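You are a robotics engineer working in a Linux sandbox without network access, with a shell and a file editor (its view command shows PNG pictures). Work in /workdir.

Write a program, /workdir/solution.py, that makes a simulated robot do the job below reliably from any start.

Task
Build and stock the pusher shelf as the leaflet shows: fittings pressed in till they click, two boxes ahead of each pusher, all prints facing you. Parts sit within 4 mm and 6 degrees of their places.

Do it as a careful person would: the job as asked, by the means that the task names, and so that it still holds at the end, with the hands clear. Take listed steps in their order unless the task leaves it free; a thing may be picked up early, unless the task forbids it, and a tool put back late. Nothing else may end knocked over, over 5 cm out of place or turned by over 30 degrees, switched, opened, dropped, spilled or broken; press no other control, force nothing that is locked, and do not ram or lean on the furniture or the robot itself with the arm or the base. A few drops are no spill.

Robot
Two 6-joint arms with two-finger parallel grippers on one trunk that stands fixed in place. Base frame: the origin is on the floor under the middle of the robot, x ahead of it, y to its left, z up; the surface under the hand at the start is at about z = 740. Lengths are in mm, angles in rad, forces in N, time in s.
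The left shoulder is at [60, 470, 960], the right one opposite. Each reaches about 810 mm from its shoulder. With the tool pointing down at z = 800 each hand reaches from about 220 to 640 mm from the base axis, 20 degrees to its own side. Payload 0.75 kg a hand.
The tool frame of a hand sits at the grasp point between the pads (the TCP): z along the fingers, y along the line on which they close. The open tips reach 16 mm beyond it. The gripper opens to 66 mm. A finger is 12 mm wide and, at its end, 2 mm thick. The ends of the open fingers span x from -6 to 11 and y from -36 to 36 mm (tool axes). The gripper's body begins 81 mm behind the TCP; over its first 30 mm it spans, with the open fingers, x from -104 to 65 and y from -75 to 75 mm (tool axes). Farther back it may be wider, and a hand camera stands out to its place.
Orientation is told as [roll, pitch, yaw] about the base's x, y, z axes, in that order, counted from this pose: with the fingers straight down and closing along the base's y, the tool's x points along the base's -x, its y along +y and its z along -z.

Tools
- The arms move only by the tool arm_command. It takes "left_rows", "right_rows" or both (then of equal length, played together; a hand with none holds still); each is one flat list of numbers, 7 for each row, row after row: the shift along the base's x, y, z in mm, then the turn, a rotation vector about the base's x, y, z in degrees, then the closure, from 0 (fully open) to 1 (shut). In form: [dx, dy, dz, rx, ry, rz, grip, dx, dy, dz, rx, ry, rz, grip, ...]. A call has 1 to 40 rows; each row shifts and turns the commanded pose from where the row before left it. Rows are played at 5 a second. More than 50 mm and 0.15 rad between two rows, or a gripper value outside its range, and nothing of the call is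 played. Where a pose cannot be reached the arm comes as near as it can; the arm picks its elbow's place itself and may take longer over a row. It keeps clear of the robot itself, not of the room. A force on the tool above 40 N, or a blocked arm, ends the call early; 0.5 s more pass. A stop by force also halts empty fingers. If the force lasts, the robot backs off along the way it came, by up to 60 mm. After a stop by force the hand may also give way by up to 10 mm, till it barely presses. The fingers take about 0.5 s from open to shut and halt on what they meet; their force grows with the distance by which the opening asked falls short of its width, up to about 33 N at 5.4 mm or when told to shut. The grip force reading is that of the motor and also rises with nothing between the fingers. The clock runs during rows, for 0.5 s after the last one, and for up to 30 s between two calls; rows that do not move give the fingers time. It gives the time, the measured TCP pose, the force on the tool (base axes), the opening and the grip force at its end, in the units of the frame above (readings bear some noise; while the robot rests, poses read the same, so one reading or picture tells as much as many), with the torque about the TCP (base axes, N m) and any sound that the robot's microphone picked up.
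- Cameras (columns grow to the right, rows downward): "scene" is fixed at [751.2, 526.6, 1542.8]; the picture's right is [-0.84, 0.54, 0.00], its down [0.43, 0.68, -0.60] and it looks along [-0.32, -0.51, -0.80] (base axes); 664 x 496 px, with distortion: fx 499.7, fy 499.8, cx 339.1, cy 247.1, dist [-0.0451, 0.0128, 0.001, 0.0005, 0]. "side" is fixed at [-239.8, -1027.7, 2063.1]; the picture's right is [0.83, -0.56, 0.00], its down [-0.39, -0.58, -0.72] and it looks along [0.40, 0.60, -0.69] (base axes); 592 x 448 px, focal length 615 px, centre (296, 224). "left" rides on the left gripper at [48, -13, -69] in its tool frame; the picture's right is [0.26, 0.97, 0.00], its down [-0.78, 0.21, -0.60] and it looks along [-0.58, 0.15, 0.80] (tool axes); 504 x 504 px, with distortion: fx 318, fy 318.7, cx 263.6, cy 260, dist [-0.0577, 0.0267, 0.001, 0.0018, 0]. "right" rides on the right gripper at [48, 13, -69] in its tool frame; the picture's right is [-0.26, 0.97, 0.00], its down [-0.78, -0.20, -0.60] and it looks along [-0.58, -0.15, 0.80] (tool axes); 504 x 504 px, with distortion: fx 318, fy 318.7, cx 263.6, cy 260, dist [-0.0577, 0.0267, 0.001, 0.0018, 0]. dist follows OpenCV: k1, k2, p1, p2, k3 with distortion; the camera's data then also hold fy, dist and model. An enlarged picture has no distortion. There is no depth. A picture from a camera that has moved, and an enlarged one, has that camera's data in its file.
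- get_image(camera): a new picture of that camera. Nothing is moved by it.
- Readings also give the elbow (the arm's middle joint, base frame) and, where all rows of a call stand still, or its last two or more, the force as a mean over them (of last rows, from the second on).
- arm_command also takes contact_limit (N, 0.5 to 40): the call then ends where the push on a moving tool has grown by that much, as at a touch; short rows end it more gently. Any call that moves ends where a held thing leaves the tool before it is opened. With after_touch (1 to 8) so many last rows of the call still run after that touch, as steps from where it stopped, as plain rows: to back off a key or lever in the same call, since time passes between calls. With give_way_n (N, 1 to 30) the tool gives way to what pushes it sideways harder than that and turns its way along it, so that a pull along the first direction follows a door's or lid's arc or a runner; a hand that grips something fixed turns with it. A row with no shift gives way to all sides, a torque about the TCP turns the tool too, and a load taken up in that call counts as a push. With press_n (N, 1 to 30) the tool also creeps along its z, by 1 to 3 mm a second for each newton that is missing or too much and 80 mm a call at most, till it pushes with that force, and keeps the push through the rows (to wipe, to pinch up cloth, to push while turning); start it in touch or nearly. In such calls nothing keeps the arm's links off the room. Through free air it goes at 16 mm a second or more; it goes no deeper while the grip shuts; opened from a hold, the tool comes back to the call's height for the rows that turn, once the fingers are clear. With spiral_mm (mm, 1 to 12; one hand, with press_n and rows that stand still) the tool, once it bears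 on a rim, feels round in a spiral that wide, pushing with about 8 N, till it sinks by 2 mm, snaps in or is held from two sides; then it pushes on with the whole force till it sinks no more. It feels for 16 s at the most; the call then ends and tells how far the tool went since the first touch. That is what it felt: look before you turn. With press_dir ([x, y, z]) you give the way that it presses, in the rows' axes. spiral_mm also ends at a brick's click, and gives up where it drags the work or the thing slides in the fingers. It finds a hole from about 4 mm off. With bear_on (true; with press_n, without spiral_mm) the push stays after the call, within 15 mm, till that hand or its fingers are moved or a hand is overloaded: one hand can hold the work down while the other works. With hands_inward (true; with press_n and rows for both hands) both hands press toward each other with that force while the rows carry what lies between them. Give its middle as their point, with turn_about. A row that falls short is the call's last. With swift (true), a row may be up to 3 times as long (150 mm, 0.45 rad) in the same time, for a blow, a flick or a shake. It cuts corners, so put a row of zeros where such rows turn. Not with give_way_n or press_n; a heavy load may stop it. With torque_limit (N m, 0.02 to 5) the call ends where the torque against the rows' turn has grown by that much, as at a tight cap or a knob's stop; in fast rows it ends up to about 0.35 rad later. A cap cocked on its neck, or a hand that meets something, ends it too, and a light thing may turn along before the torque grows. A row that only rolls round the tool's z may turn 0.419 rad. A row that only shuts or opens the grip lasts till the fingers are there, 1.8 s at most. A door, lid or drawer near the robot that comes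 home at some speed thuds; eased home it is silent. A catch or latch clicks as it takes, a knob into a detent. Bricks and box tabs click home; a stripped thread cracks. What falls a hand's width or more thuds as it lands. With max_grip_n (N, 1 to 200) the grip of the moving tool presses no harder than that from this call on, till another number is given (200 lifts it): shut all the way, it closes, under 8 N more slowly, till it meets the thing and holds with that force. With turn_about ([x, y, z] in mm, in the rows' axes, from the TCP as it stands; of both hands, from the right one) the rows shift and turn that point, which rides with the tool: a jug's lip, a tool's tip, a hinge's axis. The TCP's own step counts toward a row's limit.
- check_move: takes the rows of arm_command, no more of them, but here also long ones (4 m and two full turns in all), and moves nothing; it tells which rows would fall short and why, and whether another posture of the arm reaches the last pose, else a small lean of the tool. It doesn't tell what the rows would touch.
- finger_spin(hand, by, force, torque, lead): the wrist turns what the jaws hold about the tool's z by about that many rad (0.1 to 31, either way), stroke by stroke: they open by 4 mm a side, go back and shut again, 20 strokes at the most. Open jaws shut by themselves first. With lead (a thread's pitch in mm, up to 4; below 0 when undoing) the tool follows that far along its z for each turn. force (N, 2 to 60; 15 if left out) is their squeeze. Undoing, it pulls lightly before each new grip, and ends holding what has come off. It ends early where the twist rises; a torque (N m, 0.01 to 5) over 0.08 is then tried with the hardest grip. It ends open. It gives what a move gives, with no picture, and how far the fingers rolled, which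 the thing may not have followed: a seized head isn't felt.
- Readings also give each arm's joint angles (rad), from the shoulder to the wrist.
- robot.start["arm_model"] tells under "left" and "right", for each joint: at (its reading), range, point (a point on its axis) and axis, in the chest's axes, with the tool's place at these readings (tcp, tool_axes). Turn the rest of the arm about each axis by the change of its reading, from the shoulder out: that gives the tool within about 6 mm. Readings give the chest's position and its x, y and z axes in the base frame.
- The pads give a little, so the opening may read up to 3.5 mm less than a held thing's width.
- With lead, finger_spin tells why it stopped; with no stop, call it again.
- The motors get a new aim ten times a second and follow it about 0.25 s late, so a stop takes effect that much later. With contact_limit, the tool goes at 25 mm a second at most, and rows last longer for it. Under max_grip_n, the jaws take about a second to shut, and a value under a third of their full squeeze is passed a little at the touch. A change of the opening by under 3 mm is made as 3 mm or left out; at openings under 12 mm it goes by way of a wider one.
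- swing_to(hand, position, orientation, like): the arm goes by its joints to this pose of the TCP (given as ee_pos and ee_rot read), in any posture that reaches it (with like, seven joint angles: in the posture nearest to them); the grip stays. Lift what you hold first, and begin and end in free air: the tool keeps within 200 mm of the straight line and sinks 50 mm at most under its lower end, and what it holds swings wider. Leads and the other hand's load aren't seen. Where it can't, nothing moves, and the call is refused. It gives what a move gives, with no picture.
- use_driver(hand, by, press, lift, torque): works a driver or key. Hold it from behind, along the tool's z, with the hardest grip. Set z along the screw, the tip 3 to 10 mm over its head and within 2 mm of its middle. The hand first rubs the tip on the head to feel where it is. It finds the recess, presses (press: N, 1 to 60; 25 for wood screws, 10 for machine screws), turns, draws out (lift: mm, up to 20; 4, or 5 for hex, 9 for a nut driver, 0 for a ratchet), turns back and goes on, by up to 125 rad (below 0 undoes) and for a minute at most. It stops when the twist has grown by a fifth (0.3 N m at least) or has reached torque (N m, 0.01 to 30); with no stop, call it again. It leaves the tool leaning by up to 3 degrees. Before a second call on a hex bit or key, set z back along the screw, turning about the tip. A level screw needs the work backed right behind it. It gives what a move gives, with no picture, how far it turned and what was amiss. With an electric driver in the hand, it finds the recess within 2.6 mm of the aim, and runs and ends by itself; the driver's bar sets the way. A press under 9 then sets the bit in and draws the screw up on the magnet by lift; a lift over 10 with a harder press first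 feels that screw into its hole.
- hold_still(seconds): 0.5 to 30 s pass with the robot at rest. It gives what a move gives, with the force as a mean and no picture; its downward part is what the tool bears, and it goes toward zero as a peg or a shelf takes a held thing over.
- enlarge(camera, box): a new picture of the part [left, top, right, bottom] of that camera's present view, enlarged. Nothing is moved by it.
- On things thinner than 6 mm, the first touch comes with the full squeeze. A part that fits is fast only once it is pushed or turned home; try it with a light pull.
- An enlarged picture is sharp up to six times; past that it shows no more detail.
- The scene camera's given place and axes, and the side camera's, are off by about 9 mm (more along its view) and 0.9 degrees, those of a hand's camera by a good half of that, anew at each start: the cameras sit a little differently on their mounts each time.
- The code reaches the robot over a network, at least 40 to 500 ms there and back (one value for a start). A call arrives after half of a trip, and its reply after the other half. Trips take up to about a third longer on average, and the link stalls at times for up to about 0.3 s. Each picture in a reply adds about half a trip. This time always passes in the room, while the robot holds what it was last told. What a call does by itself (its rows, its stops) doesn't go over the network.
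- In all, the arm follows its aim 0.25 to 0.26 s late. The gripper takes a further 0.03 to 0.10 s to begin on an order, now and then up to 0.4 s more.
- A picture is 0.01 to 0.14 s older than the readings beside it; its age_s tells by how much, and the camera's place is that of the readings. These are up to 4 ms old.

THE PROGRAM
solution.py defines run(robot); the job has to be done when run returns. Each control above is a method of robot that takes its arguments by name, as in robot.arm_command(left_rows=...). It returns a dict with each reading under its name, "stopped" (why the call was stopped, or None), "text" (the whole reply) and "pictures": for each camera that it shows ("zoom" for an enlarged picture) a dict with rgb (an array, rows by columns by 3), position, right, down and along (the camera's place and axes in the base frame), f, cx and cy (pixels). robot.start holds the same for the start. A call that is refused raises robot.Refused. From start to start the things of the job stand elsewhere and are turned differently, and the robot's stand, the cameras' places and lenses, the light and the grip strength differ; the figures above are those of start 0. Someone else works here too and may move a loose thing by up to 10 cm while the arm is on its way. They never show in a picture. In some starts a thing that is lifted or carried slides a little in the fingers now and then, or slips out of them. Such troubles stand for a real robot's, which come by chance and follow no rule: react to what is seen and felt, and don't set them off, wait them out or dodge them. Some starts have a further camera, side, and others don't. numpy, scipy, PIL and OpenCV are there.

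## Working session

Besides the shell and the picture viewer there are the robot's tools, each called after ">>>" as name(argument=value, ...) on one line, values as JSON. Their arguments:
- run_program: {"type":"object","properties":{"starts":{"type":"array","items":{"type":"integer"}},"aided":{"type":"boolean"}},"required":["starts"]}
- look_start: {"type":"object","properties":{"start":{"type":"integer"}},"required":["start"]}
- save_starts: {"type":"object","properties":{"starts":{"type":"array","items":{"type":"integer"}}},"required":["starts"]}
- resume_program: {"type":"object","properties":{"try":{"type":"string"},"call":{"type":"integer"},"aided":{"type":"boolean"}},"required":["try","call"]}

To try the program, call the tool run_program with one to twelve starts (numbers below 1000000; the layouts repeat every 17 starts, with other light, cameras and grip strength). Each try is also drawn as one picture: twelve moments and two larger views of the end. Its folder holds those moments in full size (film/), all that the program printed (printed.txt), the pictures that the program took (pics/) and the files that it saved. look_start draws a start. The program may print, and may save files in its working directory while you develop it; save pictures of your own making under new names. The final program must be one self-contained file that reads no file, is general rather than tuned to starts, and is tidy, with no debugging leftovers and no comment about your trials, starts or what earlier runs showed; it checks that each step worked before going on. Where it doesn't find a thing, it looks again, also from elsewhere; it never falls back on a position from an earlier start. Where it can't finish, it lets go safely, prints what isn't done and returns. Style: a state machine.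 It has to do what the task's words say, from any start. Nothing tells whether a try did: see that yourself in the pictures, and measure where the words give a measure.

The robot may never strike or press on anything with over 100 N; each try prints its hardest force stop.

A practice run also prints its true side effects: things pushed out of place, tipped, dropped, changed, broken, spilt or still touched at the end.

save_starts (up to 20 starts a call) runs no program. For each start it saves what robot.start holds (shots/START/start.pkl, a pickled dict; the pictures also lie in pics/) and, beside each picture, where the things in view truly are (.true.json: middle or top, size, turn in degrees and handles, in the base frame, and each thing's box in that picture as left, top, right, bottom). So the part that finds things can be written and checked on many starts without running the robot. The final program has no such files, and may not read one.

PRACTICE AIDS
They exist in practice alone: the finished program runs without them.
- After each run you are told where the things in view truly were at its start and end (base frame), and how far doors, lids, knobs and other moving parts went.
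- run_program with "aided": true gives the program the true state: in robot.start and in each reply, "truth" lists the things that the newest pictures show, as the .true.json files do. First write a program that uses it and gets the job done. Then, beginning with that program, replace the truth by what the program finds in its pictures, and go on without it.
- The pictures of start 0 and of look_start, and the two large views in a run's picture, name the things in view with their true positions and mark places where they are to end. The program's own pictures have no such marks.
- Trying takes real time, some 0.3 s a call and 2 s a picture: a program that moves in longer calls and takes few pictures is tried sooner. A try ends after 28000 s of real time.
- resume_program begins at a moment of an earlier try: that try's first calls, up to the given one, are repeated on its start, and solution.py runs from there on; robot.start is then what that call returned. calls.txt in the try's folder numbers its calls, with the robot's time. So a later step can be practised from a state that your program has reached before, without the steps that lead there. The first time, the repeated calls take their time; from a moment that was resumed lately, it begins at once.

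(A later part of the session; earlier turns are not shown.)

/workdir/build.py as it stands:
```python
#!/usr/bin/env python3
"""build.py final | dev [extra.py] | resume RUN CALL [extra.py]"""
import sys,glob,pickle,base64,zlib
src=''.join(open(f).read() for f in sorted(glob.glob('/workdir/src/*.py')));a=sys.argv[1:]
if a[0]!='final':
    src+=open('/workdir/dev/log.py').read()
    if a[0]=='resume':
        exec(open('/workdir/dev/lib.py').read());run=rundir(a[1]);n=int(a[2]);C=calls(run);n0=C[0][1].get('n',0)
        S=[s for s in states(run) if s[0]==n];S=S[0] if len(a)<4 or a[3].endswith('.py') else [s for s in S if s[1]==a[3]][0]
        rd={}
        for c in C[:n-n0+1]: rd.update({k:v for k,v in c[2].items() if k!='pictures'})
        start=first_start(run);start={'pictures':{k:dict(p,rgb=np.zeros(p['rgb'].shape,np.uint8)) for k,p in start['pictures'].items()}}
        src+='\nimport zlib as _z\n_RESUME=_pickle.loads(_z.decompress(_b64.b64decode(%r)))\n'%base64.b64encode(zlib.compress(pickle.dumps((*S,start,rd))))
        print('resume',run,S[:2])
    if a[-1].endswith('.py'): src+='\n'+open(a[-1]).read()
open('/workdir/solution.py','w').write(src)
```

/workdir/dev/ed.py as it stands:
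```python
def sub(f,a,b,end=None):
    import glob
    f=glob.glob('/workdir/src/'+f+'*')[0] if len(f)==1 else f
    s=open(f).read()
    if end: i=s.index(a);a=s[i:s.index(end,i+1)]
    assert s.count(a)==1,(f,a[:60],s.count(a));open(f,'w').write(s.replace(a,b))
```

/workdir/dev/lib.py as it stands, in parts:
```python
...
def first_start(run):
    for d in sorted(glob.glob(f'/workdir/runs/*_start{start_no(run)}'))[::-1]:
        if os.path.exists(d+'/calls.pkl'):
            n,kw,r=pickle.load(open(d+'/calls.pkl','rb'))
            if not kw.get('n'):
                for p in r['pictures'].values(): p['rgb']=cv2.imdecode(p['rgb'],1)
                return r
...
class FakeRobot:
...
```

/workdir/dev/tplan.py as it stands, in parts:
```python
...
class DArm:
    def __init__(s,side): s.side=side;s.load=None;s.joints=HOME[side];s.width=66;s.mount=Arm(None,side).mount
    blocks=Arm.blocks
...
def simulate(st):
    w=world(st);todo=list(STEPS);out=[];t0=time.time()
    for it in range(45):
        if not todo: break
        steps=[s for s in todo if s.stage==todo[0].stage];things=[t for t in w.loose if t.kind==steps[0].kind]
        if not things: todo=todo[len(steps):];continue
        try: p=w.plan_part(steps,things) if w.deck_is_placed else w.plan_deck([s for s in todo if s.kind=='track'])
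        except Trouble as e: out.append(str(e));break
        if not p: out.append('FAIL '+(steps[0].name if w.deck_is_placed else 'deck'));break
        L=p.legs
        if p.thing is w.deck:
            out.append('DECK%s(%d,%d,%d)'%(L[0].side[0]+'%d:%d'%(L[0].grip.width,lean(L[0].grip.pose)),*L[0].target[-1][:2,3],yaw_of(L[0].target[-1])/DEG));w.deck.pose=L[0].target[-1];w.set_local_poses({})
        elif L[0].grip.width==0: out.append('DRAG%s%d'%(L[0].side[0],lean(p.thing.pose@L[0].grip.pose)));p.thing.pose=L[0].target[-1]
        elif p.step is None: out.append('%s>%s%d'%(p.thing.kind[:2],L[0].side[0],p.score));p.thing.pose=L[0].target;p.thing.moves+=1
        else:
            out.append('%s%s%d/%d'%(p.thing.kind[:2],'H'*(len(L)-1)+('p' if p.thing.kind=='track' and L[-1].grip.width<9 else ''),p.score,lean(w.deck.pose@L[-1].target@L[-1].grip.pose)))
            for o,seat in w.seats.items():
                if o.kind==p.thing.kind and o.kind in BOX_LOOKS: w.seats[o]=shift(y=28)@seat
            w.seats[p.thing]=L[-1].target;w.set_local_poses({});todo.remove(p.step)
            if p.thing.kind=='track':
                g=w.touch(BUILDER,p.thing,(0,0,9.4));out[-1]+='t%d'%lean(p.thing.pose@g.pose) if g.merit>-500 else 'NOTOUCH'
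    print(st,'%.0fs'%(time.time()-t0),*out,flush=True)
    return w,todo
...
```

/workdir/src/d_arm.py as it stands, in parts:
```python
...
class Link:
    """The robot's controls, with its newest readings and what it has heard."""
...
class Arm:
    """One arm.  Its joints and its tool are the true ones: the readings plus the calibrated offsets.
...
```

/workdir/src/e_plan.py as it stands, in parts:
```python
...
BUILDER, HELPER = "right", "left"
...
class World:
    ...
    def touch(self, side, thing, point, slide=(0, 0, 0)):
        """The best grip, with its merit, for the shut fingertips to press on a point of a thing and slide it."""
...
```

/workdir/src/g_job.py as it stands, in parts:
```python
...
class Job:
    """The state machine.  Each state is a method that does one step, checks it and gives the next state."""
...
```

```bash
cd /workdir; export OMP_NUM_THREADS=1 OPENBLAS_NUM_THREADS=1; python3 - <<'E'
exec(open('dev/ed.py').read())
sub('dev/tplan.py','s.mount=Arm(None,side).mount','s.mount=Arm(Link(FakeRobot(first_start("042_start2"))),side).mount')
sub('dev/tplan.py',"""            if p.thing.kind=='track':
                g=w.touch(BUILDER,p.thing,(0,0,9.4))""","""            if p.thing.kind in('track','strip'):
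                g=w.touch(BUILDER,p.thing,(0,0,9.4 if p.thing.kind=='track' else 36))""")
E
time python3 dev/tplan.py "range(17)" | sort -n | cut -c1-420
```

```text
0 6s tr>r27 te>r34 DECKr41:0(476,-75,-90) tr33/0t5 tr28/0t10 trp15/8t20 di>l18 di28/15 diH14/30 diH15/30 DRAGl40 diH9/0 fe34/0 te29/8 te>l23 te27/15 pu34/0 pu>l23 pu27/15 or34/0 or>l23 or27/15 st32/0t25 fl26/0
1 7s tr>r20 or>r30 tr>r23 te>r34 tr>r28 DECKl41:15(501,24,-88) DECKr41:23(500,-105,-90) tr32/0t5 tr26/8t10 trp15/8t20 di>l19 di30/8 diH14/23 diH18/23 DRAGl25 diH18/15 fe17/23 te30/8 te>l26 te30/8 pu34/0 pu>l30 pu34/0 or34/0 or>l27 or34/0 st17/30t25 fl24/0
2 6s tr>r34 tr>r12 DECKr41:8(564,-88,-164) DECKr41:8(564,-88,-155) DECKr36:15(524,-120,-90) tr32/0t5 tr26/0t15 trp15/8t20 diH15/30 di>l24 di34/0 di>l22 di31/8 di>l15 di26/23 fe34/0 te29/8 te>l16 te28/15 pu34/0 pu>l30 pu34/0 or34/0 or>l30 or34/0 st32/0t25 fl26/0
3 6s tr>r33 DECKl41:30(527,8,-90) DECKr41:23(488,-90,-90) tr33/0t5 tr29/0t10 tr19/15t20 di>l18 di29/15 diH14/30 diH17/15 diH20/0 fe29/15 te>l26 te30/8 te>r26 te30/8 pu34/0 pu>l29 pu33/0 or34/0 or>l30 or34/0 st30/8t25 fl26/0
4 4s tr>r34 tr>r28 DECKr41:15(560,-165,-89) tr31/0t10 tr28/8t10 tr22/15t20 di>l20 di32/8 diH16/30 di>l23 di31/8 diH10/23 fe32/0 te29/8 te>l25 te29/8 pu34/0 pu>l30 pu34/0 or34/0 or>l30 or34/0 st32/0t25 fl26/0
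5 6s tr>r18 tr>r30 pu>r34 tr>r29 DECKl41:23(582,20,-88) DECKl41:45(580,-14,-88) DECKr36:15(572,-180,-90) tr31/0t10 tr27/8t15 tr18/15t20 diH16/23 diH19/23 diH15/15 diH18/8 fe15/23 te28/8 te>l25 te29/8 pu34/0 pu>l10 pu34/0 or34/0 or>l30 or34/0 st16/23t25 fl23/0
6 5s tr>r26 tr>r32 tr>r34 DECKr36:15(548,-150,-90) tr31/0t10 tr28/8t15 tr17/15t20 di>l20 di33/0 di>l20 di31/8 diH15/30 diH12/30 fe24/23 te29/8 te>l24 te28/15 pu34/0 pu>l24 pu28/15 or34/0 or>l26 or30/8 st26/15t25 fl26/0
7 9s tr>r34 tr>r26 pu>r34 DECKl41:0(488,60,-85) DECKl41:30(440,-45,-90) tr33/0t0 tr28/0t10 trp8/0t20 diH10/38 diH17/15 diH19/0 diH17/0 fe28/15 te28/8 te>l24 te28/8 pu34/0 pu>l24 pu34/0 or34/0 or>l26 or34/0 st27/15t25 fl26/0
8 12s tr>r23 tr>r28 or>r34 te>r34 tr>r18 DECKl9:15(590,32,-3) DECKl9:30(596,-12,-3) DECKl9:23(600,-46,-3) DECKr25:15(620,-195,-80) DECKr41:15(596,-210,-90) tr29/0t10 tr21/15t20 trp18/0t15 diH16/30 diH19/23 di>l24 di31/8 diH15/15 fe20/15 te27/8 te>l24 te28/15 pu34/0 pu30/8 or34/0 or>l30 or34/0 st23/23t25 fl26/0
9 4s tr>r16 tr>r17 tr>r32 DECKl41:38(560,28,-90) DECKr36:38(582,-183,-90) tr30/0t10 tr25/8t15 tr15/15t20 diH15/30 diH18/23 diH13/15 DRAGl20 diH18/8 fe18/15 te28/15 te>l24 te28/15 pu33/0 pu>l29 pu33/0 or34/0 or25/23 st22/30t25 fl25/0
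10 10s tr>r20 pu>r34 tr>r32 DECKl41:38(512,-60,3) DECKr41:15(488,-90,-90) tr33/0t5 tr28/0t10 tr17/15t20 diH14/30 diH17/15 diH19/0 DRAGl20 diH20/0 fe33/0 te30/8 te>l20 te24/23 pu34/0 pu>l20 pu24/23 or34/0 or>l21 or25/15 st32/0t25 fl26/0
11 6s tr>r34 tr>r33 DECKl41:30(536,-15,-90) DECKr41:15(500,-105,-90) tr33/0t5 tr29/0t10 tr21/8t20 diH15/23 di>l24 di32/0 diH18/15 diH15/15 fe27/15 te28/15 te>l26 te30/8 pu34/0 pu>l30 pu34/0 or34/0 or>l30 or34/0 st27/8t25 fl26/0
12 7s tr>r30 tr>r34 DECKr41:30(536,-45,-175) DECKr41:15(536,-45,-156) DECKl41:38(536,-45,-108) DECKr41:15(500,-105,-90) tr33/0t5 tr29/0t10 trp14/0t20 diH15/23 diH19/23 diH17/8 diH13/15 fe22/23 te30/8 te>l19 te23/23 pu34/0 pu>l20 pu24/23 or34/0 or>l22 or34/0 st24/15t25 fl26/0
13 5s te>r34 tr>r24 DECKr36:8(476,-75,-90) tr32/0t5 tr26/8t10 trp15/8t20 di>l16 di32/0 di>l16 di32/8 diH11/30 diH11/23 fe31/8 te29/8 te>l20 te24/23 pu34/0 pu>l20 pu24/23 or34/0 or>l20 or24/23 st31/8t25 fl26/0
14 19s tr>r21 tr>r27 te>r34 tr>r25 DECKl41:30(599,34,-146) DECKl41:45(598,-10,-146) DECKl41:45(597,-44,-146) DECKr9:23(596,-90,-127) DECKr36:8(548,-150,-90) tr31/0t10 tr27/0t15 tr>r9 tr23/15t20 di>l20 di31/8 diH15/30 diH14/15 diH16/15 fe15/23 te29/8 te>l22 te26/15 pu34/0 pu>l25 pu34/0 or34/0 or>l26 or34/0 st17/30t25 fl24/15
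15 6s pu>r34 tr>r17 tr>r18 tr>r32 DECKl41:30(545,15,-94) DECKr36:15(536,-135,-90) tr31/0t10 tr27/0t15 trp12/0t20 diH15/30 di>l24 di31/8 diH18/23 di>l24 di30/15 fe25/23 te29/8 te>l19 te23/23 pu34/0 pu>l20 pu24/23 or34/0 or>l20 or24/23 st25/15t25 fl26/0
16 5s tr>r27 tr>r27 DECKr41:15(488,-90,-89) tr32/0t5 tr24/0t10 tr>r19 tr23/15t20 di>l18 di33/0 di>l18 di32/0 diH14/30 diH18/23 fe28/15 te30/8 te>l20 te24/23 pu34/0 pu>l21 pu25/15 or34/0 or>l21 or25/15 st28/8t25 fl26/0
real	1m6.149s
user	1m50.005s
sys	0m11.433s
```

```bash
cd /workdir; cat > tmp/x.py <<'E'
def _STOP(job):
    job.TROUBLES=3
    inner=job.choose
    def choose():
        job.todo=[s for s in job.todo if s.kind in('fence','strip','flag')]
        return inner()
    job.choose=choose
    job.__dict__.pop('choose')
    old=Job.choose
    def choose(self):
        self.todo=[s for s in self.todo if s.kind in('fence','strip','flag')]
        return old(self)
    Job.choose=choose
E
./build.py dev tmp/x.py
```

```text
(no output)
```

>>> run_program(starts=[0,4,6,13])

```text
start 0: the program ran to its end; ended at 333 s after 164 calls; force stops 0; side effects: none; picture: runs/044_start0/film.png
truly, at the start (base frame, mm): pusher shelf deck middle [493.0, -25.0, 748.0], turned -90.0 degrees; eye cream box middle [364.0, 176.0, 781.0], turned -174.0 degrees; eye cream box middle [455.0, -206.0, 781.0], turned -36.0 degrees; neck cream box middle [609.0, 360.0, 781.0], turned 85.0 degrees; neck cream box middle [392.0, -316.0, 781.0], turned 159.0 degrees; hand cream box middle [335.0, 313.0, 781.0], turned 103.0 degrees; hand cream box middle [294.0, -343.0, 781.0], turned -167.0 degrees; price strip middle [288.0, -48.0, 764.0], turned -84.0 degrees; lane divider middle [557.0, 194.0,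 745.0], turned 132.0 degrees; lane divider middle [629.0, 57.0, 745.0], turned -3.0 degrees; lane divider middle [411.0, 274.0, 745.0], turned 162.0 degrees; lane divider middle [533.0, 292.0, 762.0], turned -86.0 degrees; front fence middle [328.0, -44.0, 771.0], turned -84.0 degrees; pusher track middle [585.0, -178.0, 750.0], turned 97.0 degrees; pusher track middle [570.0, -254.0, 750.0], turned -96.0 degrees; pusher track middle [498.0, -364.0, 751.0], turned -155.0 degrees
truly, at the end (base frame, mm): pusher shelf deck middle [469.0, -75.0, 748.0], turned -89.0 degrees; eye cream box middle [364.0, 176.0, 781.0], turned -174.0 degrees; eye cream box middle [442.0, -249.0, 781.0], turned 90.0 degrees; neck cream box middle [609.0, 360.0, 781.0], turned 85.0 degrees; neck cream box middle [392.0, -316.0, 781.0], turned 159.0 degrees; hand cream box middle [335.0, 313.0, 781.0], turned 103.0 degrees; hand cream box middle [294.0, -343.0, 781.0], turned -167.0 degrees; price strip middle [288.0, -48.0, 764.0], turned -84.0 degrees; lane divider middle [557.0, 194.0, 745.0], turned 132.0 degrees; lane divider middle [629.0, 57.0, 745.0], turned -3.0 degrees; lane divider middle [411.0, 274.0, 745.0], turned 162.0 degrees; lane divider middle [533.0, 292.0, 762.0], turned -86.0 degrees; front fence middle [328.0, -44.0, 771.0], turned -84.0 degrees; pusher track middle [609.0, -196.0, 750.0], turned 102.0 degrees; pusher track middle [570.0, -254.0, 750.0], turned -96.0 degrees; pusher track middle [498.0, -364.0, 751.0], turned -155.0 degrees
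Trouble: the track is not where it was
Trouble: the fence has been moved
Trouble: no fence is known
Not done: fence, price strip, flag

start 4: the program ran to its end; ended at 443 s after 239 calls; force stops 0; side effects: none; picture: runs/044_start4/film.png
truly, at the start (base frame, mm): pusher shelf deck middle [564.0, -68.0, 748.0], turned -93.0 degrees; eye cream box middle [314.0, 235.0, 781.0], turned 94.0 degrees; eye cream box middle [295.0, -350.0, 781.0], turned 99.0 degrees; neck cream box middle [438.0, 301.0, 781.0], turned -83.0 degrees; neck cream box middle [367.0, -356.0, 781.0], turned 80.0 degrees; hand cream box middle [518.0, 307.0, 781.0], turned 13.0 degrees; hand cream box middle [328.0, -230.0, 781.0], turned 49.0 degrees; price strip middle [364.0, -16.0, 764.0], turned -83.0 degrees; lane divider middle [408.0, 187.0, 745.0], turned 6.0 degrees; lane divider middle [561.0, 117.0, 762.0], turned -77.0 degrees; lane divider middle [636.0, 254.0, 745.0], turned -2.0 degrees; lane divider middle [525.0, 216.0, 762.0], turned -95.0 degrees; front fence middle [404.0, -11.0, 771.0], turned -83.0 degrees; pusher track middle [495.0, -227.0, 750.0], turned -91.0 degrees; pusher track middle [633.0, -321.0, 750.0], turned 135.0 degrees; pusher track middle [465.0, -427.0, 751.0], turned 160.0 degrees
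truly, at the end (base frame, mm): pusher shelf deck middle [552.0, -170.0, 748.0], turned -90.0 degrees; eye cream box middle [314.0, 235.0, 781.0], turned 94.0 degrees; eye cream box middle [295.0, -350.0, 781.0], turned 99.0 degrees; neck cream box middle [438.0, 301.0, 781.0], turned -83.0 degrees; neck cream box middle [367.0, -356.0, 781.0], turned 80.0 degrees; hand cream box middle [518.0, 307.0, 781.0], turned 13.0 degrees; hand cream box middle [328.0, -230.0, 781.0], turned 49.0 degrees; price strip middle [472.0, -157.0, 764.0], turned -90.0 degrees; lane divider middle [408.0, 187.0, 745.0], turned 6.0 degrees; lane divider middle [561.0, 117.0, 762.0], turned -77.0 degrees; lane divider middle [636.0, 254.0, 745.0], turned -2.0 degrees; lane divider middle [525.0, 216.0, 762.0], turned -95.0 degrees; front fence middle [483.0, -156.0, 773.0], turned -90.0 degrees; pusher track middle [297.0, -110.0, 750.0], turned -1.0 degrees; pusher track middle [566.0, -390.0, 751.0], turned 180.0 degrees; pusher track middle [465.0, -427.0, 751.0], turned 160.0 degrees
The fence is in.
The price strip is in.
The flag is in.
The shelf is built and stocked.

start 6: the program ran to its end; ended at 308 s after 173 calls; force stops 0; side effects: none; picture: runs/044_start6/film.png
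truly, at the start (base frame, mm): pusher shelf deck middle [560.0, 14.0, 748.0], turned -88.0 degrees; eye cream box middle [300.0, 296.0, 781.0], turned -141.0 degrees; eye cream box middle [420.0, -205.0, 781.0], turned -93.0 degrees; neck cream box middle [411.0, 285.0, 781.0], turned -31.0 degrees; neck cream box middle [377.0, -276.0, 781.0], turned 145.0 degrees; hand cream box middle [554.0, 402.0, 781.0], turned -21.0 degrees; hand cream box middle [323.0, -190.0, 781.0], turned 148.0 degrees; price strip middle [295.0, 102.0, 764.0], turned -81.0 degrees; lane divider middle [625.0, 241.0, 745.0], turned 1.0 degrees; lane divider middle [463.0, 217.0, 762.0], turned -86.0 degrees; lane divider middle [423.0, 59.0, 745.0], turned 176.0 degrees; lane divider middle [425.0, 353.0, 762.0], turned -89.0 degrees; front fence middle [334.0, 108.0, 771.0], turned -81.0 degrees; pusher track middle [584.0, -155.0, 750.0], turned -86.0 degrees; pusher track middle [548.0, -224.0, 750.0], turned -86.0 degrees; pusher track middle [491.0, -323.0, 751.0], turned 42.0 degrees
truly, at the end (base frame, mm): pusher shelf deck middle [544.0, -157.0, 748.0], turned -91.0 degrees; eye cream box middle [300.0, 296.0, 781.0], turned -141.0 degrees; eye cream box middle [420.0, -205.0, 781.0], turned -93.0 degrees; neck cream box middle [411.0, 285.0, 781.0], turned -31.0 degrees; neck cream box middle [377.0, -276.0, 781.0], turned 145.0 degrees; hand cream box middle [554.0, 402.0, 781.0], turned -21.0 degrees; hand cream box middle [323.0, -190.0, 781.0], turned 148.0 degrees; price strip middle [295.0, 102.0, 764.0], turned -81.0 degrees; lane divider middle [625.0, 241.0, 745.0], turned 1.0 degrees; lane divider middle [463.0, 217.0, 762.0], turned -86.0 degrees; lane divider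 middle [423.0, 59.0, 745.0], turned 176.0 degrees; lane divider middle [425.0, 353.0, 762.0], turned -89.0 degrees; front fence middle [334.0, 108.0, 771.0], turned -81.0 degrees; pusher track middle [349.0, -111.0, 750.0], turned -91.0 degrees; pusher track middle [379.0, -358.0, 751.0], turned -108.0 degrees; pusher track middle [533.0, -324.0, 750.0], turned 89.0 degrees
Trouble: the fence has been moved
Trouble: the fence has been moved
Trouble: the fence is not where it was
Not done: fence, price strip, flag

start 13: the program ran to its end; ended at 286 s after 154 calls; force stops 0; side effects: none; picture: runs/044_start13/film.png
truly, at the start (base frame, mm): pusher shelf deck middle [525.0, 28.0, 748.0], turned -90.0 degrees; eye cream box middle [394.0, 300.0, 781.0], turned -17.0 degrees; eye cream box middle [477.0, -146.0, 781.0], turned 49.0 degrees; neck cream box middle [330.0, 379.0, 781.0], turned -11.0 degrees; neck cream box middle [346.0, -163.0, 781.0], turned -122.0 degrees; hand cream box middle [400.0, 377.0, 781.0], turned 6.0 degrees; hand cream box middle [370.0, -253.0, 781.0], turned -92.0 degrees; price strip middle [286.0, 49.0, 764.0], turned -91.0 degrees; lane divider middle [592.0, 191.0, 762.0], turned -72.0 degrees; lane divider middle [347.0, 208.0, 745.0], turned 111.0 degrees; lane divider middle [517.0, 286.0, 762.0], turned -113.0 degrees; lane divider middle [722.0, 341.0, 745.0], turned -80.0 degrees; front fence middle [326.0, 48.0, 771.0], turned -91.0 degrees; pusher track middle [590.0, -153.0, 750.0], turned 84.0 degrees; pusher track middle [578.0, -227.0, 750.0], turned -89.0 degrees; pusher track middle [473.0, -310.0, 750.0], turned -67.0 degrees
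truly, at the end (base frame, mm): pusher shelf deck middle [481.0, -73.0, 748.0], turned -90.0 degrees; eye cream box middle [394.0, 300.0, 781.0], turned -17.0 degrees; eye cream box middle [432.0, -247.0, 781.0], turned 1.0 degrees; neck cream box middle [330.0, 379.0, 781.0], turned -11.0 degrees; neck cream box middle [346.0, -163.0, 781.0], turned -122.0 degrees; hand cream box middle [400.0, 377.0, 781.0], turned 6.0 degrees; hand cream box middle [370.0, -253.0, 781.0], turned -92.0 degrees; price strip middle [286.0, 49.0, 764.0], turned -91.0 degrees; lane divider middle [592.0, 191.0, 762.0], turned -72.0 degrees; lane divider middle [347.0, 208.0, 745.0], turned 111.0 degrees; lane divider middle [517.0, 286.0, 762.0], turned -113.0 degrees; lane divider middle [722.0, 341.0, 745.0], turned -80.0 degrees; front fence middle [326.0, 48.0, 771.0], turned -91.0 degrees; pusher track middle [294.0, -249.0, 750.0], turned 17.0 degrees; pusher track middle [578.0, -227.0, 750.0], turned -89.0 degrees; pusher track middle [473.0, -310.0, 750.0], turned -67.0 degrees
Trouble: the fence has been moved
Trouble: the right hand has missed the fence
Trouble: there is no way to go on with the fence
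Not done: fence, price strip, flag
```

```bash
cd /workdir; ls; wc -l src/*; ls runs 2>/dev/null | tail -30
```

```text
build.py
dev
lib
mk.sh
pics
runs
shots
solution.py
src
start0
tmp
   158 src/a_geometry.py
   298 src/b_shapes.py
   430 src/c_vision.py
   197 src/d_arm.py
   438 src/e_plan.py
   190 src/f_eyes.py
   471 src/g_job.py
  2182 total
039_start0
039_start1
039_start2
039_start3
039_start4
039_start5
039_start6
039_start7
039_start8
040_start0
040_start1
040_start2
040_start3
040_start4
040_start5
040_start6
040_start7
040_start8
041_start0
041_start2
041_start4
041_start6
042_start0
042_start2
042_start4
043_start0
044_start0
044_start13
044_start4
044_start6
```

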